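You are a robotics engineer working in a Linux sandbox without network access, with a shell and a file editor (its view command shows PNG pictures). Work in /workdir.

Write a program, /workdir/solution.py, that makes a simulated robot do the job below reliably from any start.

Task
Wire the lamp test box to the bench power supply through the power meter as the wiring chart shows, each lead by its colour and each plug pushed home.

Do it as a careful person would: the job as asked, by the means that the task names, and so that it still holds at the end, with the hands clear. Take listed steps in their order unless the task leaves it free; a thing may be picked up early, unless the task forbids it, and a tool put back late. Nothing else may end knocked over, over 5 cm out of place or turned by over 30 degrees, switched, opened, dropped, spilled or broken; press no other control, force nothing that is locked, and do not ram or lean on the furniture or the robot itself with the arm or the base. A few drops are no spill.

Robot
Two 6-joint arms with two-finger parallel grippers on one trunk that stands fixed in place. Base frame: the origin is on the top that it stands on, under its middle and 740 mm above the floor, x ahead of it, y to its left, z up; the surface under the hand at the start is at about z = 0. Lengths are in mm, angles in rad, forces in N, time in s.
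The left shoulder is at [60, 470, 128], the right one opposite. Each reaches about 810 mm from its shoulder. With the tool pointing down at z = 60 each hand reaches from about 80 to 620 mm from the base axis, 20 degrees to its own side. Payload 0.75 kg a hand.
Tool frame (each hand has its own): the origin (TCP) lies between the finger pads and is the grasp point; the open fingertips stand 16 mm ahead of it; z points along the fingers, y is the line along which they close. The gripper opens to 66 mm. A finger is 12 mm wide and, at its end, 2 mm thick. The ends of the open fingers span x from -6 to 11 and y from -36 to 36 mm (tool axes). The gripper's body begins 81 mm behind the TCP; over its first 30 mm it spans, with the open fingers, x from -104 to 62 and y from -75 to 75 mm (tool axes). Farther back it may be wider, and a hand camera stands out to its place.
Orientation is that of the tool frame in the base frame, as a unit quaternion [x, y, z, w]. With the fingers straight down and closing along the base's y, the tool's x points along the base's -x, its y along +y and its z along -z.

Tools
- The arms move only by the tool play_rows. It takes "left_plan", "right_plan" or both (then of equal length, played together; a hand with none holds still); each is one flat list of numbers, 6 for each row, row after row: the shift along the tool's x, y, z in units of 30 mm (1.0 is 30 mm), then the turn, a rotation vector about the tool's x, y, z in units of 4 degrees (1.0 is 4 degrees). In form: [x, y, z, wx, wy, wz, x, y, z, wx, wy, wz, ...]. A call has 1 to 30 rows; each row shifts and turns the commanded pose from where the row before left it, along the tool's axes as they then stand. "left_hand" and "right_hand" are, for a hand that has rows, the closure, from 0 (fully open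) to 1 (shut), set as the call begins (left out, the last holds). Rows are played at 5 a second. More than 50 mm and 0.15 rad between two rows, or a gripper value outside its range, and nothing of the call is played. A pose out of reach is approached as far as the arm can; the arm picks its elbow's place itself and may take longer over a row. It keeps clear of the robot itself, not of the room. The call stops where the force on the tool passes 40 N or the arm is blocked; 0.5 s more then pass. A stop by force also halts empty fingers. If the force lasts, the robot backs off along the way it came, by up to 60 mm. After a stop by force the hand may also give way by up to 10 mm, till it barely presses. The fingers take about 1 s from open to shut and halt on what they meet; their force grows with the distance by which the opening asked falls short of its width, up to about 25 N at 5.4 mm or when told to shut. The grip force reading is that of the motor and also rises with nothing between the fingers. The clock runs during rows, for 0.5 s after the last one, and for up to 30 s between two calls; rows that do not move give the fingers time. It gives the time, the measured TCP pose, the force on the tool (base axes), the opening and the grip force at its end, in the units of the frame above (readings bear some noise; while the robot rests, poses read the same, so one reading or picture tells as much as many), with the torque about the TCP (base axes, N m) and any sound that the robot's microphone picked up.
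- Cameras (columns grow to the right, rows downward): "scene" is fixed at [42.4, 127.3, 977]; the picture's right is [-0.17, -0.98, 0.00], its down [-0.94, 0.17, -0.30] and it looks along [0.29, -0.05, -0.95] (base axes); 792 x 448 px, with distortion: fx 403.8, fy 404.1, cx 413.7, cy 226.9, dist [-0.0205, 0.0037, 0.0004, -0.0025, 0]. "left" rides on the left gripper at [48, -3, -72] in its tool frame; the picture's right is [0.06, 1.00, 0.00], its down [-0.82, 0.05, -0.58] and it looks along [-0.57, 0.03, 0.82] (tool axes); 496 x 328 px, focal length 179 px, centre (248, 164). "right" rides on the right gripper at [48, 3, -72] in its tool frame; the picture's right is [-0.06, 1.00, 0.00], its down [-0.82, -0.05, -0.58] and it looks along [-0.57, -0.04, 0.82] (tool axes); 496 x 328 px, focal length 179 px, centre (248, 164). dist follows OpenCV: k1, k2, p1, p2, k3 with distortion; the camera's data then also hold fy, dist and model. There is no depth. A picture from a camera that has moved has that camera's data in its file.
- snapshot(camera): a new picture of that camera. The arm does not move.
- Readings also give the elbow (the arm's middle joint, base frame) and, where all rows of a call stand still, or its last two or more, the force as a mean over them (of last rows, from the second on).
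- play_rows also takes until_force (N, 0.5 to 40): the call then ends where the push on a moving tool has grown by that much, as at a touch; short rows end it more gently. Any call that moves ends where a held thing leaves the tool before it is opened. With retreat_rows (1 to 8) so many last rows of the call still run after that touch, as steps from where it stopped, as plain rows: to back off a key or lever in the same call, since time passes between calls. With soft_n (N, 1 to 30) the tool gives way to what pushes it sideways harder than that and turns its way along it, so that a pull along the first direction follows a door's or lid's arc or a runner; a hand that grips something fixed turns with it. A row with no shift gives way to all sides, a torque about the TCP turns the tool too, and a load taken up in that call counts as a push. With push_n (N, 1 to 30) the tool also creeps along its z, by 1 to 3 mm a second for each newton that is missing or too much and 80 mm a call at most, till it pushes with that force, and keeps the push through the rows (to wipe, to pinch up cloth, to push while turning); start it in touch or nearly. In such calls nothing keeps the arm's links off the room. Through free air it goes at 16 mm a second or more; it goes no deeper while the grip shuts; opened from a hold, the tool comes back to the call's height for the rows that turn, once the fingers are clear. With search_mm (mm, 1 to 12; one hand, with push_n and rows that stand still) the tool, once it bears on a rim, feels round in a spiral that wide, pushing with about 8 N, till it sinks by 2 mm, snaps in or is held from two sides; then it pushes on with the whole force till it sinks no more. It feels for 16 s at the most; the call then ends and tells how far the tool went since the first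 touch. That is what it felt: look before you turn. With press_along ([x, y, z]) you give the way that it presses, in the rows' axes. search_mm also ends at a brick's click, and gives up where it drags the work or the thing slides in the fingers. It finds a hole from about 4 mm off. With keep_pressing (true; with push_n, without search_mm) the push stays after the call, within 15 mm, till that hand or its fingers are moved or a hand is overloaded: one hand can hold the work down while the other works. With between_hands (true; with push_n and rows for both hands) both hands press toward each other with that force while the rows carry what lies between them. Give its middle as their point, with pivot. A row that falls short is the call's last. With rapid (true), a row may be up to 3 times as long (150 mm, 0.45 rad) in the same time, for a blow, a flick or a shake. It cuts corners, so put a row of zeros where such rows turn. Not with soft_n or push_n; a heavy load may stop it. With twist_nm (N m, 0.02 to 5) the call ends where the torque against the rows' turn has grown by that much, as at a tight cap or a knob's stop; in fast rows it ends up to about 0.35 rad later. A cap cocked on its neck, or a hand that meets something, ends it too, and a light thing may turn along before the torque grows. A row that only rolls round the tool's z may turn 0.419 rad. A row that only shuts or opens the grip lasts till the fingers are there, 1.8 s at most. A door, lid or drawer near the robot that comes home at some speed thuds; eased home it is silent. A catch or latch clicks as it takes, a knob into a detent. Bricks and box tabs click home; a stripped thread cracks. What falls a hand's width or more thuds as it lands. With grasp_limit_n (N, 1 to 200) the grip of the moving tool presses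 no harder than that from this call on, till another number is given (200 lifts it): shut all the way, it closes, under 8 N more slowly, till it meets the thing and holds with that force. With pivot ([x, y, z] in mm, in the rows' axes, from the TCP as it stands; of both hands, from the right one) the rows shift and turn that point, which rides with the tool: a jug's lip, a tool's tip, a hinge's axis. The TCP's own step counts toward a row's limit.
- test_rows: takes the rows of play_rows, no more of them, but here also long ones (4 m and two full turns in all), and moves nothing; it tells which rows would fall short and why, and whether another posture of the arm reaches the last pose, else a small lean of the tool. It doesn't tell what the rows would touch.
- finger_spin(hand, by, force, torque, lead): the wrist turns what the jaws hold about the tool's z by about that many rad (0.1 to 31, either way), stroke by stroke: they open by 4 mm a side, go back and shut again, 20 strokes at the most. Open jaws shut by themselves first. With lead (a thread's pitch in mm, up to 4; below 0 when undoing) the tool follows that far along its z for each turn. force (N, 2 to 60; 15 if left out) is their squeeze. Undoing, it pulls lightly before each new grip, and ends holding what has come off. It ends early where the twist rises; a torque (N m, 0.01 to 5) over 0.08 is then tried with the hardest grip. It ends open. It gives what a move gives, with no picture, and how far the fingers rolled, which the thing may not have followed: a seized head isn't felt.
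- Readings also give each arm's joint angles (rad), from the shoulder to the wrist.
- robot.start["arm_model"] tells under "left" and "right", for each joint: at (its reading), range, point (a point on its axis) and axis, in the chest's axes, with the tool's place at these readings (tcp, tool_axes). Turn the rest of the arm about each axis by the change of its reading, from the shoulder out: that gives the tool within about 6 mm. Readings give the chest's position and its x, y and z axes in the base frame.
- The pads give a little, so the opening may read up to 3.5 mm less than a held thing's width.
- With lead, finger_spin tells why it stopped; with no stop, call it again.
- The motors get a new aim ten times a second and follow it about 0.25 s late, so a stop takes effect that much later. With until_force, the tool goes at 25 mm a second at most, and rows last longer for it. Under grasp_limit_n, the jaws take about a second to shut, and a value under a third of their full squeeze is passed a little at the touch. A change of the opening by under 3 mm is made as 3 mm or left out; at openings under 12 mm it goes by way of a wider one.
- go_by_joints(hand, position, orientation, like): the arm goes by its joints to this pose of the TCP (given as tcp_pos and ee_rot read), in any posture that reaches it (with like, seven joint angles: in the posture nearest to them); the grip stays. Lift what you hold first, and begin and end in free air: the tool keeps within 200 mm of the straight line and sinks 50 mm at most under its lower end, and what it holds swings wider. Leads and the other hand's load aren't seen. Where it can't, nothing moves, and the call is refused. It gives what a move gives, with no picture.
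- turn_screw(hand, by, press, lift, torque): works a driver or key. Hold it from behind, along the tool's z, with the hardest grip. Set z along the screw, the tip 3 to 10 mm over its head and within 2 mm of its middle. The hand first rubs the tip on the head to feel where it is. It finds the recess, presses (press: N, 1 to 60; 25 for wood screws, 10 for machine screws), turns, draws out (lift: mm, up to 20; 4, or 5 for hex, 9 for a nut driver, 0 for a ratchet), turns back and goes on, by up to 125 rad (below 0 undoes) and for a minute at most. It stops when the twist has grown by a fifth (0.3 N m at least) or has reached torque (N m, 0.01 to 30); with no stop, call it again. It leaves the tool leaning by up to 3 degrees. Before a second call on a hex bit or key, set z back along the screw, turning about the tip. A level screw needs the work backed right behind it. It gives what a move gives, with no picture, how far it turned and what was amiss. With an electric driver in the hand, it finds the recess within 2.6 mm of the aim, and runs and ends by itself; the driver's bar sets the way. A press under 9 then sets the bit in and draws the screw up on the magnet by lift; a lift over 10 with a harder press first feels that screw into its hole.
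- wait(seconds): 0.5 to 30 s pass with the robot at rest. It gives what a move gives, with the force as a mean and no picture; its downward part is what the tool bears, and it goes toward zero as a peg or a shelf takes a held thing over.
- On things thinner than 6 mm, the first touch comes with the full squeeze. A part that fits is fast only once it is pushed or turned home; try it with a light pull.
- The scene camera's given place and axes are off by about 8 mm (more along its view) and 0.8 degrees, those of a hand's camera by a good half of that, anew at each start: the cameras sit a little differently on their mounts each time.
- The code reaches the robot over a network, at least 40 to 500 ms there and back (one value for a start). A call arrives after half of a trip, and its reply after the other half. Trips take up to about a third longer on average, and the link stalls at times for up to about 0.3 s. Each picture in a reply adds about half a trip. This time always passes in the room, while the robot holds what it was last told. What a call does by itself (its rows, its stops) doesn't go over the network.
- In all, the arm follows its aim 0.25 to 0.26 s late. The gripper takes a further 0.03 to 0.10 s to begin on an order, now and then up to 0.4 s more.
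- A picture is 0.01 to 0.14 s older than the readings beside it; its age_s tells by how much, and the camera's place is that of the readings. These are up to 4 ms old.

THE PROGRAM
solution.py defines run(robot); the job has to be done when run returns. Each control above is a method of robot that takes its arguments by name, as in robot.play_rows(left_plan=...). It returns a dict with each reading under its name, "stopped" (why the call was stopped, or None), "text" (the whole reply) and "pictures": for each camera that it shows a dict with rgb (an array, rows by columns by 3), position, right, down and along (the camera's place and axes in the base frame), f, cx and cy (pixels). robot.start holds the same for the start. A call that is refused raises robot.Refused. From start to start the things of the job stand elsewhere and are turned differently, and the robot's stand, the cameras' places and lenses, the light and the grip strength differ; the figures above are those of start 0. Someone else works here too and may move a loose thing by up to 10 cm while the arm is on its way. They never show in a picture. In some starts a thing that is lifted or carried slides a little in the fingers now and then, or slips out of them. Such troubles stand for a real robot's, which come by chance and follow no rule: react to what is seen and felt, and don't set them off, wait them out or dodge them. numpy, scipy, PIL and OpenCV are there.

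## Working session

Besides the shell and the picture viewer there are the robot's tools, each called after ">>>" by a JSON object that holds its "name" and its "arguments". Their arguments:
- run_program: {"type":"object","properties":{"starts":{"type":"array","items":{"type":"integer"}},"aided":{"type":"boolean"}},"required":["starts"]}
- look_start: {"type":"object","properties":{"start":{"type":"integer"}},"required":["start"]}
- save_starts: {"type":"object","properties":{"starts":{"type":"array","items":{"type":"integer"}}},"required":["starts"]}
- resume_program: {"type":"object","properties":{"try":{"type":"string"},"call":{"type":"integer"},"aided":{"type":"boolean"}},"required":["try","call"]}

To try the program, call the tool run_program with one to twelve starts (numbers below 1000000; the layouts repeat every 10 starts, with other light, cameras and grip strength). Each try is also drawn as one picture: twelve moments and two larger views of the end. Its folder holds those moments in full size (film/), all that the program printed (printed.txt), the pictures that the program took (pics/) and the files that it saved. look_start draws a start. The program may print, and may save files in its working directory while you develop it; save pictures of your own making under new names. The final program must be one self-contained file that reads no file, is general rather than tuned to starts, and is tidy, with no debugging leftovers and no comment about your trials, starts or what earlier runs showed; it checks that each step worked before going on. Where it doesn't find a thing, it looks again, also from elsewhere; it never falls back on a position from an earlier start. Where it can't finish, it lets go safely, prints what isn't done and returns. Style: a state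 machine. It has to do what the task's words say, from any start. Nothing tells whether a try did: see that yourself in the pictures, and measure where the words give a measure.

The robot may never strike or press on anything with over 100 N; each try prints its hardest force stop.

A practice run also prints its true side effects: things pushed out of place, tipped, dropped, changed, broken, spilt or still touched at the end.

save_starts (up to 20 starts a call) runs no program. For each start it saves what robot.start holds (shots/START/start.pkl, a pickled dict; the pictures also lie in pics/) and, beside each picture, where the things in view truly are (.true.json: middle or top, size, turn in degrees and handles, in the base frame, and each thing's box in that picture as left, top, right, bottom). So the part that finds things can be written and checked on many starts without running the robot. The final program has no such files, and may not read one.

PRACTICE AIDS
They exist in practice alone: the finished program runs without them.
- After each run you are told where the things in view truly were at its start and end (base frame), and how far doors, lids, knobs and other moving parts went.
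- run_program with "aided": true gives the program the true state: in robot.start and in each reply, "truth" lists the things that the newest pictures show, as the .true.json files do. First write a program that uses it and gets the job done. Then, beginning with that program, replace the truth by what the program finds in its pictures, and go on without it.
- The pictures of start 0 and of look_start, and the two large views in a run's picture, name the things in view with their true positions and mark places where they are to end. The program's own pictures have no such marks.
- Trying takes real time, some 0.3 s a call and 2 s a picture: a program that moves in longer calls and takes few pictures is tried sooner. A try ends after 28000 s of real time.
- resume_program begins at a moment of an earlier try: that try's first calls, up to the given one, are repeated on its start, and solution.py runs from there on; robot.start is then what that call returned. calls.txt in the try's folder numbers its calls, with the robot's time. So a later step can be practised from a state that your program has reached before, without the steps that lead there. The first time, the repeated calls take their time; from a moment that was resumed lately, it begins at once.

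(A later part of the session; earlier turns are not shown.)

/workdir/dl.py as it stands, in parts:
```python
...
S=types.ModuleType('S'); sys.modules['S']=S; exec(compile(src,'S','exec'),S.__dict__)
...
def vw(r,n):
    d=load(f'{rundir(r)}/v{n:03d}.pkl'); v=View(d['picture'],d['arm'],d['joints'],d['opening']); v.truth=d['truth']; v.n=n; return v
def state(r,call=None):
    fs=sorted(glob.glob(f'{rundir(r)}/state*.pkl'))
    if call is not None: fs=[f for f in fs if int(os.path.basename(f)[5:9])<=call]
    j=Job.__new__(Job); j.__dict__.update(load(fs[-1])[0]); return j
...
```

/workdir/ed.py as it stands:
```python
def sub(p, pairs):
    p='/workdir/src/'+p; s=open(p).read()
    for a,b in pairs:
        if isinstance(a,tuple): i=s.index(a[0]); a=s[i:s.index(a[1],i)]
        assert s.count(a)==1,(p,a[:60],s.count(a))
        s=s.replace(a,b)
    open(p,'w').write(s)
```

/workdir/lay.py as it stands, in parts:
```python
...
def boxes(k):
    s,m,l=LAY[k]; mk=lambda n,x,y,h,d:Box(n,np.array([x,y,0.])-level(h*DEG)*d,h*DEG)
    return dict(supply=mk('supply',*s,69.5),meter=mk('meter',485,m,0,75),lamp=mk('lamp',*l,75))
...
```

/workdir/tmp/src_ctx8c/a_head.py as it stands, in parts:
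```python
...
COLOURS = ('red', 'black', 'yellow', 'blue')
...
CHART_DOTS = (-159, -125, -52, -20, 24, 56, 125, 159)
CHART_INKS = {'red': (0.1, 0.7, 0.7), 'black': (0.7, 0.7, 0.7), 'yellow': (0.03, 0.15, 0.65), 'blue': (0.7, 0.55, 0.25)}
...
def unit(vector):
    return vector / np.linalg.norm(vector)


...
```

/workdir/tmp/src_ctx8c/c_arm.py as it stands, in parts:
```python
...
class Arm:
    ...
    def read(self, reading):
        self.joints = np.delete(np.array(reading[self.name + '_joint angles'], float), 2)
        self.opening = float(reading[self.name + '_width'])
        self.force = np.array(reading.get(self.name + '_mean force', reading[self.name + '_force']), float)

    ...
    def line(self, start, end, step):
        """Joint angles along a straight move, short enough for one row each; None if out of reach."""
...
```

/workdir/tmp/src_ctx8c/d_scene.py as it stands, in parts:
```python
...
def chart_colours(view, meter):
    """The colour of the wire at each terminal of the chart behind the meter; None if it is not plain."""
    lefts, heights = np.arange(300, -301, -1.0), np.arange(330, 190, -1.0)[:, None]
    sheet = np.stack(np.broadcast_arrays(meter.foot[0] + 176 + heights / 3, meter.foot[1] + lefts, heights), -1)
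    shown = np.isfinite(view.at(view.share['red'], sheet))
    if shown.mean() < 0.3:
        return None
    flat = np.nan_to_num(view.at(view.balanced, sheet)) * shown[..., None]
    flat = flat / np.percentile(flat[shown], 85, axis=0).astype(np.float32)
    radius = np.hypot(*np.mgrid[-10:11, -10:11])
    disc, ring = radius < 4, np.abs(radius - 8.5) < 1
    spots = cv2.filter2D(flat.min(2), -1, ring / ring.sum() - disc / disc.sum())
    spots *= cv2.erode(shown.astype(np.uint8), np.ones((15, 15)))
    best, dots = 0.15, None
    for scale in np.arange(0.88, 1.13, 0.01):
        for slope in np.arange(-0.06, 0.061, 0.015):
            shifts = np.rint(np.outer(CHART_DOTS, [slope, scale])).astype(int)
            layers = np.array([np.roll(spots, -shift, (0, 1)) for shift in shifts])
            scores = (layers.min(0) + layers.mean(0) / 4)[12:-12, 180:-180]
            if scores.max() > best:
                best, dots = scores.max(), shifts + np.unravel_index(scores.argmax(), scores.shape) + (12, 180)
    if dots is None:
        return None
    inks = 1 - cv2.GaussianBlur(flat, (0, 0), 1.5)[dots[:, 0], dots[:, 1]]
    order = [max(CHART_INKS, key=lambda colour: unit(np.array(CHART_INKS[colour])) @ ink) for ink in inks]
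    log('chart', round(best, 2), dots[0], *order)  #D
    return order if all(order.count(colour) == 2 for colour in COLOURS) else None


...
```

```bash
cd /workdir && sed -n 1,330p src/f_job.py
```

```text
# --------------------------------------------------------------------------------------- job

TERMINALS = [(name, index) for name, sockets in BOX_SOCKETS.items() for index in range(len(sockets))]
OPEN, NARROW, SNUG, SHUT = 0.0, 0.65, 0.77, 1.0  # closures: to look, to straddle a plug, to touch down, to hold
LAMP_TOP, HOLD_FORCE = 88.0, 26.0
PIN_LENGTH = PLUG_TIP - PLUG_FRONT
SETBACKS_PER_LEAD, SETBACKS_IN_ALL = 8, 30
PUSH_FORCE, PUSHES = 15.0, ((0, 2.5), (2, 3.5), (4, 3.5))  # for each push the force added, and the degrees of rocking
HELD_DEPTH = 11.0  # a pin that is farther in stays there when it is let go
AWKWARD = 5.0  # a plug that is more awkward to take than this is first laid down anew
HOPELESS = 6.0  # and one that is still so awkward at any tilt is pulled out by its cable
TUG_LENGTH = 90.0

# Looks over the bench: x, y, z, then heading, tilt and lean in degrees.
SURVEY = {'left': [(330, 330, 190, 0, 0, 0), (310, 270, 120, 0, 25, 8), (290, 210, 125, -35, 22, 10),
                   (230, 240, 185, -30, 0, 0), (335, 160, 190, 0, 0, 0), (300, 120, 125, 35, 25, 0),
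                   (300, 90, 115, 0, 35, 0), (230, 60, 180, 0, 0, -10), (303, 0, 115, 0, 28, -15)],
          'right': [(335, -130, 190, 0, 0, 0), (300, -140, 115, 0, 30, 0), (295, -100, 125, 35, 25, 0),
                    (230, -30, 180, 0, 0, 0), (290, -50, 125, -30, 25, 0), (300, 10, 115, 0, 28, 15),
                    (330, -40, 165, 10, 8, 15)]}
SURVEY_SHIFTS = ((0, 0, 0), (-50, -70, 20), (-50, 70, 20))  # for a first, a second and a third round
# Looks at the chart: back from the meter, height, then heading and tilt in degrees.
CHART_LOOKS = ((130, 160, -6, 35), (110, 200, -6, 40), (160, 170, -12, 40), (90, 190, 0, 35),
               (160, 170, 6, 40), (130, 170, -18, 35), (130, 170, 14, 35), (190, 190, 0, 45))
# Looks at a box: back from it, to its left, and height.
BOX_LOOKS = ((85, 0, 128), (130, 0, 150), (130, 60, 150), (130, -60, 150), (190, 0, 160), (60, 0, 170))


def in_degrees(pose):
    return np.array(pose, float) * [1, 1, 1, DEG, DEG, DEG]


def left_first(plugs):
    """A lead's loose plugs, the left one first as seen along their pins."""
    way = sum(plug.axis for plug in plugs)
    return sorted(plugs, key=lambda plug: -np.cross(way, plug.middle)[2])


@dataclass
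class Move:
    """A plug to be taken by an arm, either for a socket or to be laid down on a berth.
    Where the cable is taken instead, plug and berth are places of the cable."""
    arm: Arm
    plug: Plug
    tilt: float
    lean: float
    cost: float
    terminal: tuple = None
    berth: Plug = None

    def repeats(self, other):
        alike = self.arm is other.arm and self.tilt == other.tilt
        return alike and self.plug.distance(other.plug) < 12


class Job:
    """The state machine. Each state is a method that gives the next state."""

    def __init__(self, robot):
        self.body = Body(robot)
        self.boxes = self.body.boxes
        self.bench = Bench(self.body)
        self.wiring = {}  # terminal -> colour that the chart asks for
        self.colour = self.move = self.landing = self.grip = None
        self.waiting = None  # the lead for which this one is moved out of the way
        self.berths, self.berthed = [], None  # where this lead's plugs are yet to be laid, and the one laid last
        self.shifts = dict.fromkeys(COLOURS, 0)  # how often each lead has been laid down anew
        self.tugs = dict.fromkeys(COLOURS, 0)  # and how often it has been pulled by its cable
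        self.socket = self.doubt = self.lean = None  # the socket aimed at, its covariance, the hand's lean there
        self.misses = self.snaps = self.pops = 0
        self.hold = None  # the free hand's joint angles and its fingertips' place on the lamp box
        self.barred = []  # the hand's angles in the holds that left the other hand no way
        self.hooked = self.laying = False
        self.failed = []  # the moves that went wrong
        self.setbacks = dict.fromkeys((None, *COLOURS), 0)

    def run(self):
        state = self.survey
        while state:
            mark(self, state)  #D
            try:
                state = state()
            except Exception as trouble:  # whatever it is, the hands have to let go and get clear
                print(f'{state.__name__}: {trouble}')
                log('TROUBLE', state.__name__, trouble, '' if isinstance(trouble, Trouble) else traceback.format_exc())  #D
                self.setbacks[self.colour] += 1
                state = self.recover if sum(self.setbacks.values()) < SETBACKS_IN_ALL + 6 else None
        missing = self.open_terminals() + self.ajar_terminals() if self.wiring else TERMINALS
        print(f'not done: no plug is home in {missing}' if missing else 'all eight plugs are home')

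    # Finding out where things are

    def look_around(self, arm):
        """One hand's pictures of the bench, from high up first; they also tell where its camera sits."""
        body, views = self.body, []
        body.park(body.other(arm))
        for pose in SURVEY[arm.name]:
            pose = in_degrees(pose) + np.r_[SURVEY_SHIFTS[self.setbacks[None] % 3], 0, 0, 0]
            if arm.room(pose) > -0.04 and body.gap(arm, arm.joints_for(pose), 66) > 0:
                body.travel(arm, pose, closure=OPEN)
                views.append(body.look(arm))
                for box in find_boxes(views[-1]):
                    self.boxes.setdefault(box.name, box)
        if not views:
            raise Trouble(f'the {arm.name} hand finds no place to look from')
        arm.mount, arm.mount_known = fit_mount(views), True
        log('mount', arm.name, arm.mount.round(1), len(views))  #D
        for view in views:
            view.place()
            view.paint()
        return views

    def survey(self):
        arms = self.body.right, self.body.left
        self.boxes.clear()
        views = [view for arm in arms for view in self.look_around(arm)]
        seen = [(view, box) for view in views for box in find_boxes(view)]
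        sockets = []
        for name in BOX_SIZE:
            own = [(view, box) for view, box in seen if box.name == name]
            if not own:
                raise Trouble(f'the {name} was not found')
            middle = min((box for _, box in own), key=lambda box: sum(np.linalg.norm(box.foot - b.foot) for _, b in own))
            self.boxes[name] = middle
            sockets += [sighting for view, box in own if np.linalg.norm(box.foot - middle.foot) < 45
                        for sighting in socket_sightings(view, box)]
        calibrate(arms, self.boxes, sockets, [])
        sockets = [sighting for view in views for box in self.boxes.values() for sighting in socket_sightings(view, box)]
        found = {view: self.bench.plugs_in(view) for view in views}
        groups = group_plugs([(view, plug) for view in views for plug in found[view]])
        marks = [[(view, view.project(plug.middle)) for view, plug in group] for group in groups if len(group) > 1]
        error = calibrate(arms, self.boxes, sockets, marks)
        log('calib2', len(sockets), [len(m) for m in marks], round(error, 2), *[(np.r_[a.offsets, a.mount_turn] / DEG).round(1) for a in arms], self.boxes)  #D
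        if error > 2.0:
            raise Trouble('the pictures of the bench do not fit together')
        for view in views:
            self.bench.note(view, found[view])
        return self.read_chart

    def read_chart(self):
        """Read the chart till two pictures agree."""
        meter, orders = self.boxes['meter'], []
        for back, height, heading, tilt in CHART_LOOKS:
            view = self.look_from(self.body.left, meter.point(-back, 0, height), heading * DEG, tilt)
            order = view and chart_colours(view, meter)
            if order and order in orders:
                self.wiring = dict(zip(TERMINALS, order))
                return self.next_lead
            orders.append(order)
        raise Trouble('the wiring chart could not be read')

    def open_terminals(self, colour=None):
        """The sockets that still want a plug, from left to right."""
        return [(name, index) for (name, index), wanted in self.wiring.items()
                if index not in self.boxes[name].filled and colour in (None, wanted)]

    def ajar_terminals(self):
        return [(box.name, index) for box in self.boxes.values() for index in box.ajar]

    def loose_plugs(self, colour):
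        return left_first(self.bench.loose[colour][:len(self.open_terminals(colour))])

    def look_from(self, arm, place, heading, tilt):
        """A picture with open fingers from a place, the hand leaning as far as it must; None if out of reach."""
        body = self.body
        body.park(body.other(arm))
        for lean in (0, 10, 20, 30):
            pose = stance(place, heading, tilt * DEG, -arm.side * lean * DEG)
            if arm.room(pose) > 0 and body.gap(arm, arm.joints_for(pose), 66) > 5:
                body.travel(arm, pose, closure=OPEN)
                return body.look(arm)
        return None

    def find_box(self, box, arm):
        """Look at a box's sockets, from farther and farther off till they are found. Notes its place,
        and gives its sockets' marks. A socket that has lost its plug is open again."""
        for back, left, height in BOX_LOOKS:
            view = self.look_from(arm, box.point(-back, left, height), box.heading, 25)
            if view is None:
                continue
            others = [replace(found, filled=box.filled, ajar=box.ajar)
                      for found in find_boxes(view, self.body.seated()) if found.name == box.name]
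            found, marks = next(filter(None, (fit_box(view, guess) for guess in [box] + others)), (None, {}))
            if found:
                box.foot, box.heading = found.foot, found.heading
                for index, (_, plug) in marks.items():
                    if plug is None and index in box.filled:
                        print(f'the {box.filled.pop(index)} plug has come out of the {box.name}')
                        box.ajar.discard(index)
                return marks
        raise Trouble(f'the {box.name} was not found')

    def find_plugs(self):
        """Look over the bench, first where the lead is expected, till its loose plugs are seen."""
        body, colour = self.body, self.colour
        terminals, spots = self.open_terminals(colour), [plug.middle for plug in self.loose_plugs(colour)]
        expected = np.mean(spots, 0) if spots else self.boxes[terminals[0][0]].socket(terminals[0][1]) - [100, 0, 0]
        places = [np.array([x, y, 0.0]) for x in (345, 235, 135) for y in range(-260, 481, 120)]
        places.sort(key=lambda place: np.linalg.norm((place - expected) * [1.5, 1, 0]))
        self.bench.forget(colour)
        for place in [expected.clip([150, -260, 0], [350, 480, 0])] + places:
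            arm = body.left if place[1] > (-10 if body.right.tool()[0][1] < -300 else 50) else body.right
            view = self.look_from(arm, [max(place[0], 215), place[1], 150], 0, min(place[0] - 215, 0) / 4)
            if view:
                self.bench.note(view, self.bench.plugs_in(view))
                log('found', colour, [(p.middle[:2].round(), round(heading_of(p.axis) / DEG), round(p.match, 2), {c: round(v, 2) for c, v in p.clutter.items() if v > 0.01}) for p in self.bench.loose[colour]])  #D
            if len(self.bench.loose[colour]) >= len(terminals):
                break
        if not self.bench.loose[colour]:
            raise Trouble(f'no loose {colour} plug was found')
        return self.choose_shift if self.waiting or self.berths else self.choose_move

    # Planning

    def under_loop(self, colour, points):
        """How far points lie inside the outline that a lead will have when both its plugs are home."""
        ends = [self.boxes[name].plug(index) for (name, index), wanted in self.wiring.items() if wanted == colour]
        corners = np.vstack([ends[0].points(-25, -197), ends[1].points(-197, -25)])
        part = np.linspace(0, 1, 15)[:, None]
        curve = np.hstack([(1 - part) ** 3, 3 * part * (1 - part) ** 2, 3 * part ** 2 * (1 - part), part ** 3]) @ corners
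        outline = np.vstack([ends[0].tip, curve, ends[1].tip])
        return -outside_distance(outline[:, :2], points.reshape(-1, 3)[:, :2]).reshape(points.shape[:-1])

    def blockers(self, colour):
        """The leads that lie on this one's plugs, or that it would cover."""
        front = min(self.boxes[name].socket(index)[0] for (name, index), wanted in self.wiring.items() if wanted == colour)

        def blocks(other):
            cable = BENCH[self.bench.cables[other]]
            cable = cable[np.abs(cable[:, 0] - front + 70) < 50]
            if len(self.open_terminals(other)) == 2 and (self.under_loop(colour, cable) > 5).sum() > 60:
                return True
            covered = any(self.under_loop(colour, plug.points(-15, 5, 25)).max() > -4 for plug in self.loose_plugs(other))
            return covered or any(plug.clutter.get(other, 0) > 0.04 for plug in self.loose_plugs(colour))

        others = [other for other in COLOURS if other != colour and self.open_terminals(other)]
        return [other for other in others if self.shifts[other] < 2 and self.setbacks[other] < 4 and blocks(other)]

    def next_lead(self):
        """Finish a lead that is begun; else take the one for which least has to be moved out of the way."""
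        self.colour = self.move = self.socket = self.waiting = self.berthed = None
        self.berths = []
        if sum(self.setbacks.values()) >= SETBACKS_IN_ALL or self.setbacks[None] > 5:
            return self.clear_hands
        if not self.wiring:
            return self.survey
        for terminal in self.ajar_terminals():
            if self.setbacks[self.wiring[terminal]] < SETBACKS_PER_LEAD:
                self.colour = self.wiring[terminal]
                arm = min(self.pluggers(terminal).items(), key=lambda pair: pair[1])[0]
                self.move = Move(arm, self.boxes[terminal[0]].plug(terminal[1]), GRIP_TILT, 0.0, 0.0, terminal)
                return self.retake
        colours = [colour for colour in COLOURS if self.open_terminals(colour) and self.setbacks[colour] < SETBACKS_PER_LEAD]
        if not colours or self.body.heard('pop') > self.pops:
            return self.check_work

        def bother(colour):
            blockers = self.blockers(colour)
            nearness = np.mean([plug.middle[0] for plug in self.loose_plugs(colour)] or [0])
            clutter = sum(sum(plug.clutter.values()) for other in blockers for plug in self.loose_plugs(other))
            work = sum(len(self.open_terminals(other)) for other in blockers) + 25 * clutter - nearness / 100
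            return self.setbacks[colour] // 4, len(self.open_terminals(colour)), work

        log('bother', {colour: (round(bother(colour)[2], 1), *self.blockers(colour)) for colour in colours})  #D
        self.colour = min(colours, key=bother)
        return self.find_plugs

    def grasp_stance(self, plug, tilt, lean):
        """The pose in which the fingertips stand on the bench on either side of a plug's body."""
        heading = heading_of(plug.axis)
        axes = tool_axes(heading, tilt, lean)
        depth = (tool_axes(0, tilt) @ FINGERTIP)[2]
        above = -depth - PLUG_RADIUS + (0.5 + 7 * abs(np.sin(lean))) / np.cos(lean)
        return stance(plug.middle - GRIP_BACK * plug.axis + above * np.cross(axes[:, 1], -plug.axis), heading, tilt, lean)

    def grasp(self, arm, plug, tilt):
        """The least awkward way for an arm to take a plug with this tilt, or None."""
        moves = []
        for lean in np.arange(-36, 37, 4) * DEG:
            pose = self.grasp_stance(plug, tilt, lean)
            room, gap = self.leeway(arm, pose)
            if room > 0.02 and gap > 2:
                slant = (lean / (12 * DEG)) ** 2 + abs(tilt - GRIP_TILT) / (15 * DEG)
                tightness = max(9 - gap, 0) ** 2 / 10 + 20 * max(0.15 - room, 0)
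                moves.append(Move(arm, plug, tilt, lean, slant + tightness))
        best = min(moves, key=lambda move: move.cost, default=None)
        return best and replace(best, cost=best.cost + 3 * sum(best.repeats(other) for other in self.failed))

    def grasps(self, plug, tilts):
        """All ways for either arm to take a plug with these tilts in degrees, the least awkward first."""
        moves = [self.grasp(arm, plug, tilt * DEG) for arm in (self.body.left, self.body.right) for tilt in tilts]
        return sorted(filter(None, moves), key=lambda move: move.cost)

    def leeway(self, arm, pose):
        """The room in the joints and the gap around the hand, from a pose on the bench upward."""
        room = min(arm.room(pose), arm.room(raised(pose, 55)))
        if room < 0:
            return room, 0.0
        return room, min(self.body.gap(arm, arm.joints_for(raised(pose, up)), 26, alone=True) for up in (0, 30))

    def plugging(self, arm, terminal, grip):
        """How awkward it is for an arm to plug a socket, and the best lean of the hand for it."""
        box = self.boxes[terminal[0]]
        socket, inward = box.socket(terminal[1]), level(box.heading)
        if box.name == 'lamp' and arm is self.body.left:
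            return np.inf, 0.0
        lever = abs(np.cross(socket - arm.shoulder, inward)[2])
        choices = [(np.inf, 0.0)]
        for lean in np.arange(-30, 36, 5) * DEG:
            home, start = (grip.stance_for(socket + depth * inward, box.heading, lean) for depth in (17, -32))
            room = min(arm.room(home), arm.room(raised(start, 25)))
            if room > 0.03:
                gap = self.body.gap(arm, arm.joints_for(home), 20, alone=True)
                wanted = 30 * DEG if box.name == 'lamp' else 0
                choices.append((4 * abs(lean - wanted) + 30 * max(0.25 - room, 0) + 0.8 * max(4 - gap, 0), lean))
        cost, lean = min(choices)
        return cost + max(lever - 440, 0) / 20, lean

    def pluggers(self, terminal):
        """The arms that can plug a socket, each with how much more awkwardly than the best."""
        efforts = {arm: self.plugging(arm, terminal, Grip.usual(self.colour))[0] for arm in (self.body.left, self.body.right)}
        return {arm: effort - min(efforts.values()) for arm, effort in efforts.items() if np.isfinite(effort)}

    def sweeping(self, terminal, axes, others, margin):
        """The risk that the springy lead sweeps its other plug to the panel when this socket is plugged first.
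        The lead's bend should lie on this socket's side, the other plug far back or toward its own socket."""
        box, side = self.boxes[terminal[0]], 1 if terminal == self.open_terminals(self.colour)[0] else -1
        offsets = (others - box.socket(terminal[1])) @ rot_z(box.heading) @ [1, 0.9 * side, 0]
        return 12 * np.maximum(side * axes[..., 1] - 0.2, 0) + 0.3 * np.maximum(offsets + margin, 0)
```

```bash
cd /workdir && cat dl.py mont.py && ls runs/046_start208 | head -30 && grep -n "chart" runs/046_start208/printed.txt runs/046_start208/log.txt 2>/dev/null
```

```text
"""load dumps of a run with the current source"""
import sys,types,pickle,glob,os
src=''.join(open(f).read() for f in sorted(glob.glob('/workdir/src/[a-y]_*.py')))
src+='\ndef log(*a): print(*a) if VERBOSE[0] else None\nVERBOSE=[1]\n'
S=types.ModuleType('S'); sys.modules['S']=S; exec(compile(src,'S','exec'),S.__dict__)
globals().update({k:v for k,v in S.__dict__.items() if not k.startswith('__')})
np.set_printoptions(suppress=True,linewidth=200,legacy='1.25')
class U(pickle.Unpickler):
    def find_class(s,m,n):
        return getattr(S,n) if n in ('Arm','Body','Box','Plug','Grip','Move','View','Bench') else super().find_class(m,n)
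def load(f): return U(open(f,'rb')).load()
def rundir(r): return glob.glob(f'/workdir/runs/{r}*')[0] if not str(r).startswith('/') else r
def vw(r,n):
    d=load(f'{rundir(r)}/v{n:03d}.pkl'); v=View(d['picture'],d['arm'],d['joints'],d['opening']); v.truth=d['truth']; v.n=n; return v
def state(r,call=None):
    fs=sorted(glob.glob(f'{rundir(r)}/state*.pkl'))
    if call is not None: fs=[f for f in fs if int(os.path.basename(f)[5:9])<=call]
    j=Job.__new__(Job); j.__dict__.update(load(fs[-1])[0]); return j
def crop(view, plug, socket=None, k=5):
    u = view.project(plug.middle + 14 * plug.axis)
    M = np.array([[k, 0, 130 - k * u[0]], [0, k, 200 - k * u[1]]])
    im = cv2.warpAffine((255 * (view.rgb[:, :, ::-1] / 255) ** .7).astype(np.uint8), M, (260, 380), flags=cv2.INTER_CUBIC)
    def draw(P, c):
        for p in P: cv2.circle(im, tuple(np.rint(((p - u) * k + [130, 200]) * 4).astype(int).tolist()), 3, c, -1, cv2.LINE_AA, 2)
    for cone in (PLUG_SHELL[0], PLUG_SHELL[1], PLUG_PIN):
        P = view.project(cone_points(plug, cone)); draw(P[cv2.convexHull(P.astype(np.float32), returnPoints=False).ravel()], (0, 255, 0))
    cv2.putText(im, f'v{view.n:03d}', (4, 370), 0, .6, (255, 0, 255), 1)
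    return im
def sheet(ims,cols=6):
    ims=list(ims)
    while len(ims)%cols: ims.append(ims[0]*0)
    cv2.imwrite('/workdir/tmp/a.png',np.vstack([np.hstack(ims[i:i+cols]) for i in range(0,len(ims),cols)]))
def sg(g): return (g.middle @ tool_axes(0, g.tilt).T).round(1), round(g.tilt / DEG, 1), round(g.swing / DEG, 1)
LAY={0:((479,270,0),100,(446,-70,-3)),1:((479,320,0),150,(475,-17,-1)),2:((479,220,0),50,(476,-125,-3)),3:((479,320,0),150,(485,-15,0)),4:((468,227,-1),50,(485,-115,0)),5:((442,273,0),100,(485,-65,0)),9:((466,231,6),50,(443,-154,-27))}
def layboxes(k):
    s,m,l=LAY[k]; mk=lambda n,x,y,h,d:Box(n,np.array([x,y,0.])-level(h*DEG)*d,h*DEG)
    return dict(supply=mk('supply',*s,69.5),meter=mk('meter',485,m,0,75),lamp=mk('lamp',*l,75))
import sys, glob, cv2, numpy as np
# mont.py cols scale files...
cols=int(sys.argv[1]); sc=float(sys.argv[2]); fs=sys.argv[3:]
ims=[]
for f in fs:
    im=cv2.imread(f)
    if im.shape[:2]!=(328,496): im=cv2.resize(im,(496,328))
    im=cv2.resize(im,None,fx=sc,fy=sc,interpolation=cv2.INTER_CUBIC if sc>1 else cv2.INTER_AREA)
    cv2.putText(im,f.split('/')[-1][:-4],(3,im.shape[0]-6),0,0.45,(0,255,255),1)
    ims.append(im)
while len(ims)%cols: ims.append(ims[0]*0)
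cv2.imwrite('/workdir/tmp/a.png',np.vstack([np.hstack(ims[i:i+cols]) for i in range(0,len(ims),cols)]))
calls.txt
film
film.png
log.txt
n023.png
n024.png
n025.png
n027.png
n028.png
n029.png
n031.png
n032.png
n033.png
n035.png
n036.png
n037.png
n039.png
n040.png
n041.png
n043.png
n044.png
n045.png
n096.png
n097.png
n098.png
n099.png
n100.png
n101.png
n102.png
n103.png
runs/046_start208/printed.txt:1:read_chart: the wiring chart could not be read
runs/046_start208/log.txt:57:== read_chart call 34 t 52.4 real 129
runs/046_start208/log.txt:67:chart 0.16 [ 87 207] black black black black black black blue black
runs/046_start208/log.txt:71:chart 0.37 [100 139] red black red black yellow blue yellow blue
runs/046_start208/log.txt:75:chart 0.34 [ 98 140] red black red black yellow blue yellow blue
runs/046_start208/log.txt:450:== read_chart call 194 t 342.8 real 407
runs/046_start208/log.txt:454:chart 0.16 [ 85 200] black black black yellow black black blue black
runs/046_start208/log.txt:464:chart 0.37 [ 98 141] red black red black yellow blue yellow blue
runs/046_start208/log.txt:468:chart 0.34 [120 140] red black black black yellow blue black blue
runs/046_start208/log.txt:478:chart 0.33 [119 143] red black black black yellow blue black blue
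runs/046_start208/log.txt:479:TROUBLE read_chart the wiring chart could not be read 
runs/046_start208/log.txt:538:== read_chart call 244 t 432.2 real 494
runs/046_start208/log.txt:551:chart 0.36 [100 140] red black red black yellow blue yellow blue
runs/046_start208/log.txt:555:chart 0.33 [118 142] red black black black yellow blue black blue
runs/046_start208/log.txt:562:chart 0.16 [ 85 105] black black black black black black black black
runs/046_start208/log.txt:566:chart 0.32 [ 98 142] red black red black yellow blue yellow blue
```

```bash
cd /workdir && cat build.py src/z_dev.py && sed -n 1,110p src/b_vision.py
```

```text
import sys,re,glob
final='final' in sys.argv
res=[a for a in sys.argv[1:] if a.endswith('.pkl')]
src=''.join(open(f).read() for f in sorted(glob.glob('/workdir/src/[a-y]_*.py')))
if final: src=''.join(l for l in src.splitlines(True) if not l.rstrip().endswith('#D'))
else: src+=open('/workdir/src/z_dev.py').read()+f'RESUME = {res[0].replace("runs/","") if res else None!r}\n'
if 'exp' in sys.argv: src+=open('/workdir/exp.py').read()
open('/workdir/solution.py','w').write(src); compile(src,'solution.py','exec'); print(len(src.splitlines()),'lines')


# ---- development only
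import os, pickle, time, traceback, copy
np.set_printoptions(suppress=True, linewidth=220, legacy='1.25')
_dev = dict(calls=0, pics=0, log=None, t=0, truth=None, t0=time.time())
def log(*a):
    if _dev['log'] is None: _dev['log'] = open('log.txt', 'a', buffering=1)
    print(*a, file=_dev['log'])
class Counted:
    def __init__(s, robot): s._r = robot; s.start = robot.start; s.Refused = robot.Refused
    def __getattr__(s, name):
        f = getattr(s._r, name)
        def call(**kw):
            _dev['calls'] += 1; r = f(**kw); _dev['t'] = r.get('t', _dev['t'])
            if name == 'snapshot': _dev['truth'] = r.get('truth')
            return r
        return call
def trace(arm, reply):
    skip = ('t:', 'chest') + tuple(h + k for h in ('left', 'right') for k in ('_tcp', '_ee', '_force', '_moment', '_width', '_gripper', '_joint', '_elbow', ' joints allow', '_mean'))
    extra = [l for l in reply['text'].split('\n') if l and not l.startswith(skip) and 'stops so far' not in l]
    log(f"      . {_dev['calls']} {arm.name[0]}", arm.tool()[0].round(1), 'lead', ((arm.aim - arm.joints) * 1000).round().astype(int), 'F', arm.force, 'w', arm.opening, *extra)
def dump(view, picture):
    _dev['pics'] += 1; view.n = _dev['pics']
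    pickle.dump(dict(picture=picture, arm=copy.deepcopy(view.arm), joints=view.joints, opening=view.opening, truth=_dev['truth']), open(f'v{view.n:03d}.pkl', 'wb'))
    cv2.imwrite(f'v{view.n:03d}.png', picture['rgb'][:, :, ::-1])
    log(f"      * {_dev['calls']} v{view.n:03d} {view.arm.name}")
def note(view, plug=None, socket=None):
    u = view.project(plug.middle + 8 * plug.axis); k = 4
    M = np.array([[k, 0, 160 - k * u[0]], [0, k, 240 - k * u[1]]])
    im = cv2.warpAffine((255 * (view.rgb[:, :, ::-1] / 255) ** .7).astype(np.uint8), M, (320, 480), flags=cv2.INTER_CUBIC)
    def draw(P, c):
        for p in P: cv2.circle(im, tuple(np.rint(((p - u) * k + [160, 240]) * 4).astype(int).tolist()), 3, c, -1, cv2.LINE_AA, 2)
    for cone in (PLUG_SHELL[0], PLUG_SHELL[1], PLUG_PIN):
        P = view.project(cone_points(plug, cone)); draw(P[cv2.convexHull(P.astype(np.float32), returnPoints=False).ravel()], (0, 255, 0))
    if socket:
        a = np.linspace(0, 6.283, 24)[:, None]
        draw(view.project(socket[0] + COLLAR_RADIUS * (np.cos(a) * level(socket[1] + np.pi / 2) + np.sin(a) * UP)), (255, 255, 0)); draw([view.project(socket[0])], (255, 255, 0))
    cv2.putText(im, f'v{view.n:03d}', (4, 470), 0, .6, (255, 0, 255), 1)
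    cv2.imwrite(f'n{view.n:03d}.png', im)
def truth_gap(job):
    T = _dev['truth'] or []; arm = job.move.arm; p = job.grip.plug(*arm.tool())
    c = [t for t in T if t['name'] == job.colour + ' banana plug']
    if c:
        t = min(c, key=lambda t: np.linalg.norm(t['centre'] - p.middle))
        log('   true plug', t['centre'], t['tilt'] - 90, 'mine', (p.middle + 2.5 * p.axis).round(1), round(np.arcsin(p.axis[2]) / DEG, 1), 'socket', job.socket.round(1))
def plugs_true(job, colour, arm, tag=''):
    job.body.look(arm); T = list(_dev['truth'] or [])
    log(tag, [(t['centre'], t['tilt']) for t in T if t['name'] == colour + ' banana plug'], [t['centre'] for t in T if t['name'] == colour + ' test lead'])
def show_grip(g): return (g.middle @ tool_axes(0, g.tilt).T).round(1), round(g.tilt / DEG, 1), round(g.swing / DEG, 1)
def mark(job, state):
    log(f"== {state.__name__} call {_dev['calls']} t {_dev['t']} real {time.time() - _dev['t0']:.0f}")
    robot, job.body.robot = job.body.robot, None
    try: pickle.dump(({k: v for k, v in job.__dict__.items() if k != 'survey'}, state.__name__, _dev['pics']), open(f"state{_dev['calls']:04d}_{state.__name__}.pkl", 'wb'))
    except Exception as e: log('no state saved', e)
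    job.body.robot = robot
def dev_run(robot):
    import sys, types
    mod = sys.modules.setdefault(Job.__module__, types.ModuleType(Job.__module__))
    for c in (Arm, Body, Box, Plug, Grip, Move, View, Bench): setattr(mod, c.__name__, c)
    job = Job.__new__(Job) if RESUME else Job(robot)
    if RESUME:
        d, name, _dev['pics'] = pickle.load(open('/workdir/runs/' + RESUME, 'rb')); job.__dict__.update({'tugs': dict.fromkeys(COLOURS, 0), **d}); job.body.robot = robot
        _dev['calls'] = int(RESUME.split('state')[-1][:4]); job.survey = getattr(job, name)
    try: experiment(job) if 'experiment' in globals() else job.run()
    except Exception: log(traceback.format_exc()); print(traceback.format_exc()[-300:])

# ------------------------------------------------------------------------------------ vision

def sample(image, pixels):
    """Bilinear samples of a float image; NaN outside it."""
    flat = np.nan_to_num(pixels.reshape(-1, 2), nan=-9).clip(-9, 9999).astype(np.float32)
    padded = np.pad(flat, ((0, 1024 - len(flat) % 1024), (0, 0))).reshape(-1, 1024, 2)
    values = cv2.remap(image, padded, None, cv2.INTER_LINEAR, borderValue=(np.nan,) * 4)
    return values.reshape(-1, *image.shape[2:])[:len(flat)].reshape(pixels.shape[:-1] + image.shape[2:])


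def outside_distance(points, pixels):
    """How far pixels lie outside the convex hull of some picture points (below 0: inside)."""
    hull = cv2.convexHull(points.astype(np.float32), returnPoints=False).ravel()
    corners = points[hull]
    edges = np.roll(corners, -1, 0) - corners
    normals = edges[:, ::-1] * [1, -1] / (np.linalg.norm(edges, axis=1, keepdims=True) + 1e-9)
    return (pixels @ normals.T - (corners * normals).sum(1)).max(1)


def coverage(distance, blur):
    return 0.5 - 0.5 * np.tanh(distance / blur)


def pixels_near(points, margin, shape):
    """The whole pixels within a margin of the hull of some picture points."""
    low = np.clip(points.min(0) - margin, 0, shape[1::-1]).astype(int)
    high = np.clip(points.max(0) + margin + 1, 0, shape[1::-1]).astype(int)
    grid = np.stack(np.meshgrid(np.arange(low[0], high[0]), np.arange(low[1], high[1])), -1).reshape(-1, 2)
    return grid[outside_distance(points, grid) < margin]


class View:
    """A hand camera's picture, with the camera's place and the share of each colour per pixel."""

    def __init__(self, picture, arm, joints, opening):
        self.arm, self.joints, self.opening = arm, joints, opening
        self.rgb = picture['rgb'].astype(np.float32)
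        self.focal = picture['f']
        self.centre = np.array([picture['cx'], picture['cy']]) - 0.5
        self.place()
        self.paint()

    def place(self):
        """Take the camera's place from the arm's present calibration."""
        self.position, self.axes = self.arm.camera(self.joints)

    def project(self, points):
        local = (points - self.position) @ self.axes
        return self.centre + self.focal * local[..., :2] / np.maximum(local[..., 2:], 1.0)

    def rays(self, pixels):
        flat = (pixels - self.centre) / self.focal
        return np.concatenate([flat, np.ones_like(flat[..., :1])], -1) @ self.axes.T

    def on_level(self, pixels, height):
        rays = self.rays(pixels)
        return self.position + rays * (self.position[2] - height) / np.maximum(-rays[..., 2:], 1e-3)

    def scale_at(self, point):
        """Pixels per mm at a point."""
        return self.focal / max((point - self.position) @ self.axes[:, 2], 1.0)

    def finger_outlines(self, mount):
        outlines = []
        for side in (-1, 1):
            local = ((FINGER_OUTLINE + [0, self.opening / 2, 0]) * [1, side, 1] - mount) @ self.arm.mount_axes
            outlines.append(self.centre + self.focal * local[:, :2] / local[:, 2:])
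        return outlines

    def paint(self):
        hidden = np.zeros(self.rgb.shape[:2], np.uint8)
        for side, outline in zip((-1, 1), self.finger_outlines(self.arm.mount)):
            shoulder = 0.62 * outline[0] + 0.38 * outline[1]
            foot = 2 * outline[4] - outline[3]
            shape = [shoulder, *outline[1:], foot, foot + [900 * side, 0], shoulder + [900 * side, 0]]
            cv2.fillPoly(hidden, [np.rint(shape).astype(np.int32)], 1)
        margin = 3 if self.arm.mount_known else 21
        self.free = cv2.dilate(hidden, np.ones((margin, margin), np.uint8)) == 0
        shades = self.rgb[self.free]
        plain = shades[(shades.min(1) > 0.7 * shades.max(1)) & (shades.max(1) < 250)]
        plain = plain[plain.sum(1) >= np.median(plain.sum(1))]
        self.white = np.median(plain, 0)
        self.balanced = self.rgb / self.white
        red, green, blue = cv2.split(self.balanced)
        self.light = np.maximum(np.maximum(red, green), blue)
        top = self.light + 0.04
        shares = {'red': ((red - green) / top - 0.25 * (green - blue).clip(0) * 2 / top - 0.04) / 0.62,
                  'yellow': ((np.minimum(red, green) - blue) / top - 0.04) / 0.58,
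                  'blue': ((blue - red) / top - 0.04) / 0.62}
        ground = cv2.GaussianBlur(np.where(self.free, self.light, np.float32(0.7)), (0, 0), 1)
        span = max(37, int(23 * self.focal / self.position[2]) | 1)  # wider than two plugs
        ground = cv2.morphologyEx(ground, cv2.MORPH_CLOSE, np.ones((span, span)))
        grey = 1 - np.clip(2.5 * (self.light - self.balanced.min(2)) / top - 0.5, 0, 1)
        shares['black'] = grey * (0.66 - self.light / (ground + 0.02)) / 0.32
        self.share = {name: np.where(self.free, share.clip(0, 1), np.nan).astype(np.float32)
                      for name, share in shares.items()}

    def at(self, image, points):
        return sample(image, self.project(points))


def fit_mount(views):
    """Where the camera sits on the hand, from the outline of the open fingers."""
    light = np.max([view.light for view in views], 0)
    ground = np.maximum(cv2.dilate(cv2.GaussianBlur(light, (0, 0), 1), np.ones((9, 9))), 0.6)
    dark = np.clip((ground - light) / (ground - 0.17), 0, 1)
    view = views[0]
    mount = view.arm.mount
    tips = np.vstack([outline[1:4] for outline in view.finger_outlines(mount)])
```

```bash
cd /workdir && sed -n 450,480p runs/046_start208/log.txt | grep -v "^      \." ; python mont.py 3 1 runs/046_start208/v06[2-9].png
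```

```text
== read_chart call 194 t 342.8 real 407
           moved [  24 -437  470 -166  147  -91] miss [ 9 -1  0 -5  7 14] [-2.  -0.5  1. ] q [ 1.23 -0.07  2.   -0.57  1.01  1.5 ]
      * 196 v062 left
chart 0.16 [ 85 200] black black black yellow black black blue black
           moved [-29 -27 -71 -57  46 -55] miss [ -4  -4  12   4 -10 -11] [-0.   1.9 -2.7] q [ 1.2  -0.1   1.94 -0.62  1.04  1.43]
      * 198 v063 left
           moved [143 -45 147 -48 -49 123] miss [ -2   3 -13   3  11  -6] [ 1.2 -1.   2.9] q [ 1.34 -0.14  2.08 -0.66  1.01  1.55]
      * 200 v064 left
           moved [-214  124 -238  139   91 -135] miss [  1 -12  13  -1  -7   2] [-1.6  1.8  0.5] q [ 1.13 -0.03  1.85 -0.53  1.09  1.42]
      * 202 v065 left
chart 0.37 [ 98 141] red black red black yellow blue yellow blue
           moved [ 243    8   99 -118  136  383] miss [ 4  6 -8 -4  5  3] [-0.1 -2.   0.9] q [ 1.37 -0.02  1.94 -0.65  1.23  1.8 ]
      * 204 v066 left
chart 0.34 [120 140] red black black black yellow blue black blue
           moved [-190 -128  109  139 -346 -565] miss [ -6   0   4  -3 -10   3] [ 1.9  0.3 -0.9] q [ 1.18 -0.14  2.06 -0.51  0.88  1.24]
      * 206 v067 left
           moved [  71  187 -222  -30  387  513] miss [-1  0  4  4  1 -5] [-0.5  1.4 -1.7] q [ 1.25  0.04  1.84 -0.54  1.26  1.75]
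      * 208 v068 left
           moved [ 251 -130  160 -187   10   79] miss [ 0 -5  6  2  0 -1] [-0.5  2.  -0.6] q [ 1.5  -0.09  2.   -0.72  1.27  1.83]
      * 210 v069 left
chart 0.33 [119 143] red black black black yellow blue black blue
TROUBLE read_chart the wiring chart could not be read 
== recover call 210 t 380.5 real 428
```

View /workdir/tmp/a.png

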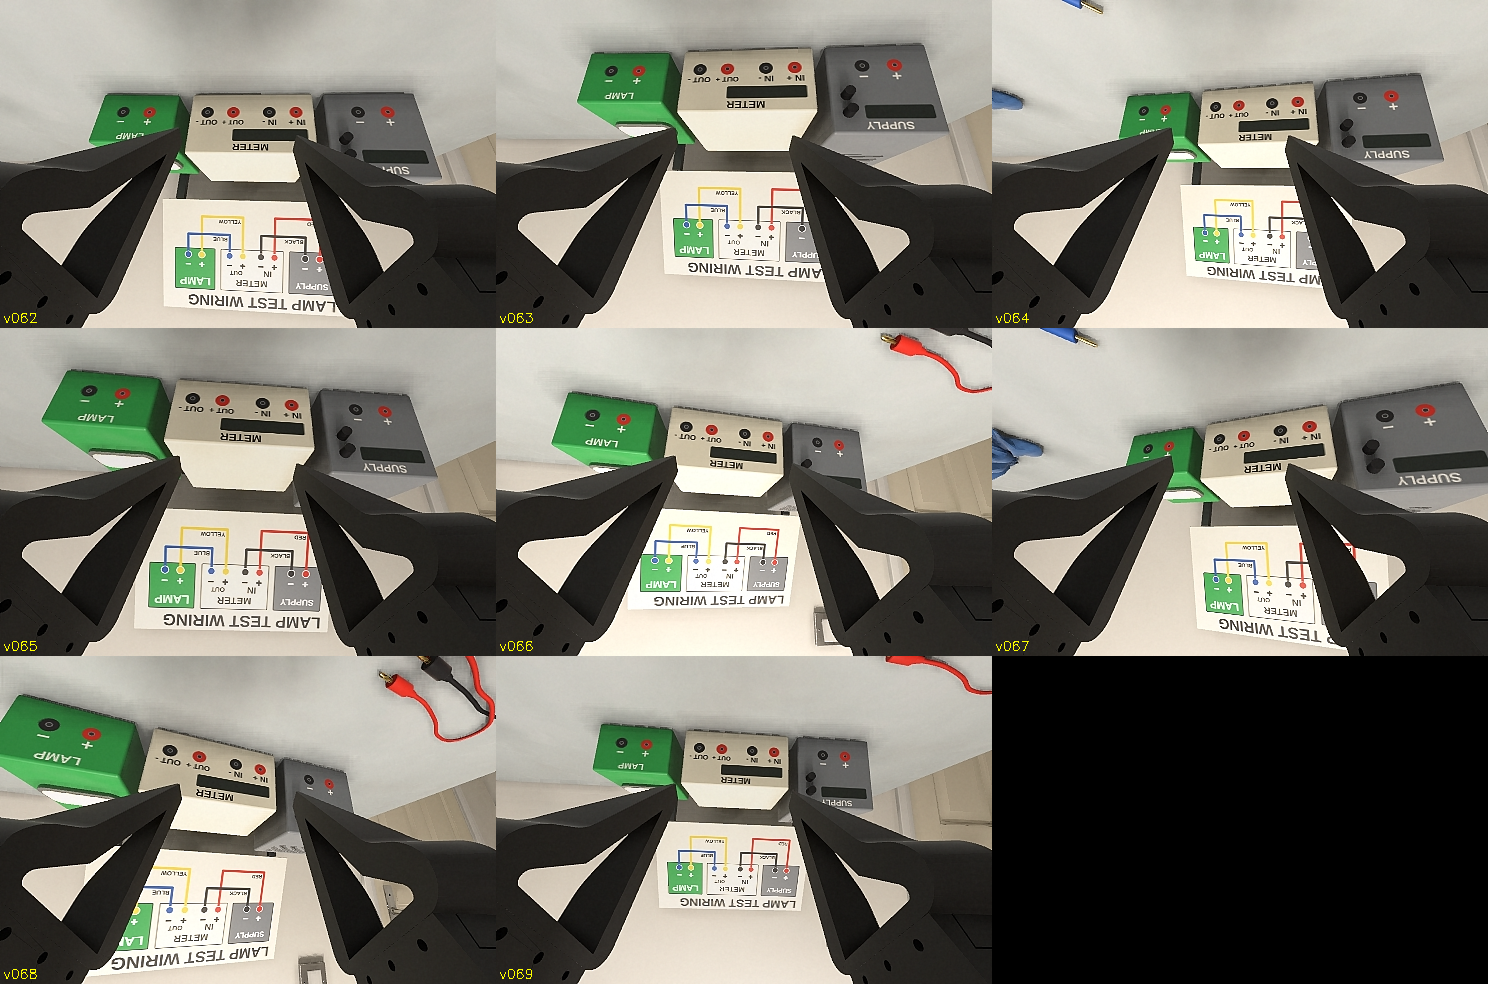

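```bash
cd /workdir && cat > t43.py <<'EOF'
from ed import sub
sub('src/d_scene.py', '''    best, dots = 0.15, None
    for scale in np.arange(0.88, 1.13, 0.01):
        for slope in np.arange(-0.06, 0.061, 0.015):
            shifts = np.rint(np.outer(CHART_DOTS, [slope, scale])).astype(int)
            layers = np.array([np.roll(spots, -shift, (0, 1)) for shift in shifts])
            scores = (layers.min(0) + layers.mean(0) / 4)[12:-12, 180:-180]
            if scores.max() > best:
                best, dots = scores.max(), shifts + np.unravel_index(scores.argmax(), scores.shape) + (12, 180)
    if dots is None:
        return None
    inks = 1 - cv2.GaussianBlur(flat, (0, 0), 1.5)[dots[:, 0], dots[:, 1]]
    order = [max(CHART_INKS, key=lambda colour: unit(np.array(CHART_INKS[colour])) @ ink) for ink in inks]
    log('chart', round(best, 2), dots[0], *order)  #D
    return order if all(order.count(colour) == 2 for colour in COLOURS) else None
''', '''    rows = []
    for scale in np.arange(0.88, 1.13, 0.01):
        for slope in np.arange(-0.06, 0.061, 0.015):
            shifts = np.rint(np.outer(CHART_DOTS, [slope, scale])).astype(int)
            layers = np.array([np.roll(spots, -shift, (0, 1)) for shift in shifts])
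            scores = (layers.min(0) + layers.mean(0) / 4)[12:-12, 180:-180]
            rows += [(line.max(), shifts + (12 + row, 180 + line.argmax())) for row, line in enumerate(scores) if line.max() > 0.2]
    inks = 1 - cv2.GaussianBlur(flat, (0, 0), 1.5)
    for _, dots in sorted(rows, key=lambda row: -row[0]):  # the row in which the wires cross looks dotted, too
        order = [max(CHART_INKS, key=lambda colour: unit(np.array(CHART_INKS[colour])) @ inks[tuple(dot)]) for dot in dots]
        if all(order.count(colour) == 2 for colour in COLOURS):
            log('chart', round(_, 2), dots[0], *order)  #D
            return order
    return None
''')
EOF
cat ed.py; python t43.py; grep -h "^chart" runs/0[3-4]*/log.txt | awk '{print $2}' | sort | uniq -c
```

```text
def sub(p, pairs):
    p='/workdir/src/'+p; s=open(p).read()
    for a,b in pairs:
        if isinstance(a,tuple): i=s.index(a[0]); a=s[i:s.index(a[1],i)]
        assert s.count(a)==1,(p,a[:60],s.count(a))
        s=s.replace(a,b)
    open(p,'w').write(s)
      3 0.16
      1 0.17
      1 0.19
      1 0.2
      4 0.21
      3 0.22
      5 0.23
      2 0.24
      3 0.25
      7 0.26
      7 0.27
      5 0.28
     13 0.29
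     12 0.3
     14 0.31
     19 0.32
      6 0.33
      7 0.34
      9 0.35
      6 0.36
      4 0.37
      2 0.38
      2 0.39
      2 0.4Traceback (most recent call last):
  File "/workdir/t43.py", line 2, in <module>
    sub('src/d_scene.py', '''    best, dots = 0.15, None
    ~~~^^^^^^^^^^^^^^^^^^^^^^^^^^^^^^^^^^^^^^^^^^^^^^^^^
        for scale in np.arange(0.88, 1.13, 0.01):
        ^^^^^^^^^^^^^^^^^^^^^^^^^^^^^^^^^^^^^^^^^
    ...<25 lines>...
        return None
        ^^^^^^^^^^^
    ''')
    ^^^^
TypeError: sub() takes 2 positional arguments but 3 were given
```

```bash
cd /workdir && python - <<'EOF'
s=open('t43.py').read()
s=s.replace("sub('src/d_scene.py', '''","sub('d_scene.py', [('''").replace("    return None\n''')","    return None\n''')])").replace("line.max() > 0.2]","line.max() > 0.15]")
open('t43.py','w').write(s)
EOF
python t43.py && cat > t44.py <<'EOF'
from dl import *
import re,sys,time
from multiprocessing import Pool
VERBOSE[0]=0
old={}
exec(compile(''.join(open(f).read() for f in sorted(glob.glob('/workdir/tmp/src_ctx8c/[a-y]_*.py')))+'\ndef log(*a): pass\n','o','exec'),S.__dict__ if False else (O:=types.ModuleType('O'), sys.modules.__setitem__('O',O))[0].__dict__)
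GOOD='red black red black yellow blue yellow blue'.split()
def one(d):
    out=[]
    try: L=open(d+'/log.txt').read().split('\n')
    except: return out
    inside=False
    for l in L:
        if l.startswith('=='):
            inside=l.startswith('== read_chart'); 
            if inside: call=int(l.split()[3])
        m=re.match(r'\s+\* \d+ v(\d+)',l)
        if inside and m:
            try:
                v=vw(d,int(m[1])); meter=state(d,call).boxes['meter']
            except Exception as e: continue
            t=time.process_time(); a=chart_colours(v,meter); t=time.process_time()-t
            b=O.chart_colours(v,meter)
            f=lambda o:'-' if o is None else 'ok' if o==GOOD else 'WRONG'
            out.append((d[-14:],m[1],f(b),f(a),round(t,2)))
    return out
ds=sorted(glob.glob('/workdir/runs/0[2-4]*'))
with Pool(4) as p: R=[r for o in p.map(one,ds) for r in o]
from collections import Counter
print(Counter((r[2],r[3]) for r in R), max(r[4] for r in R))
for r in R:
    if r[2]!=r[3]: print(r)
EOF
nproc; timeout 550 python t44.py
```

```text
2
Counter({('ok', 'ok'): 196, ('-', '-'): 74, ('-', 'ok'): 11}) 0.3
('ns/025_start20', '017', '-', 'ok', 0.21)
('ns/030_start48', '061', '-', 'ok', 0.22)
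('ns/030_start49', '017', '-', 'ok', 0.21)
('ns/030_start49', '061', '-', 'ok', 0.23)
('ns/036_start50', '017', '-', 'ok', 0.3)
('ns/036_start55', '018', '-', 'ok', 0.2)
('ns/036_start57', '017', '-', 'ok', 0.19)
('s/046_start202', '061', '-', 'ok', 0.26)
('s/046_start208', '066', '-', 'ok', 0.19)
('s/046_start208', '069', '-', 'ok', 0.18)
('s/046_start208', '090', '-', 'ok', 0.17)
```

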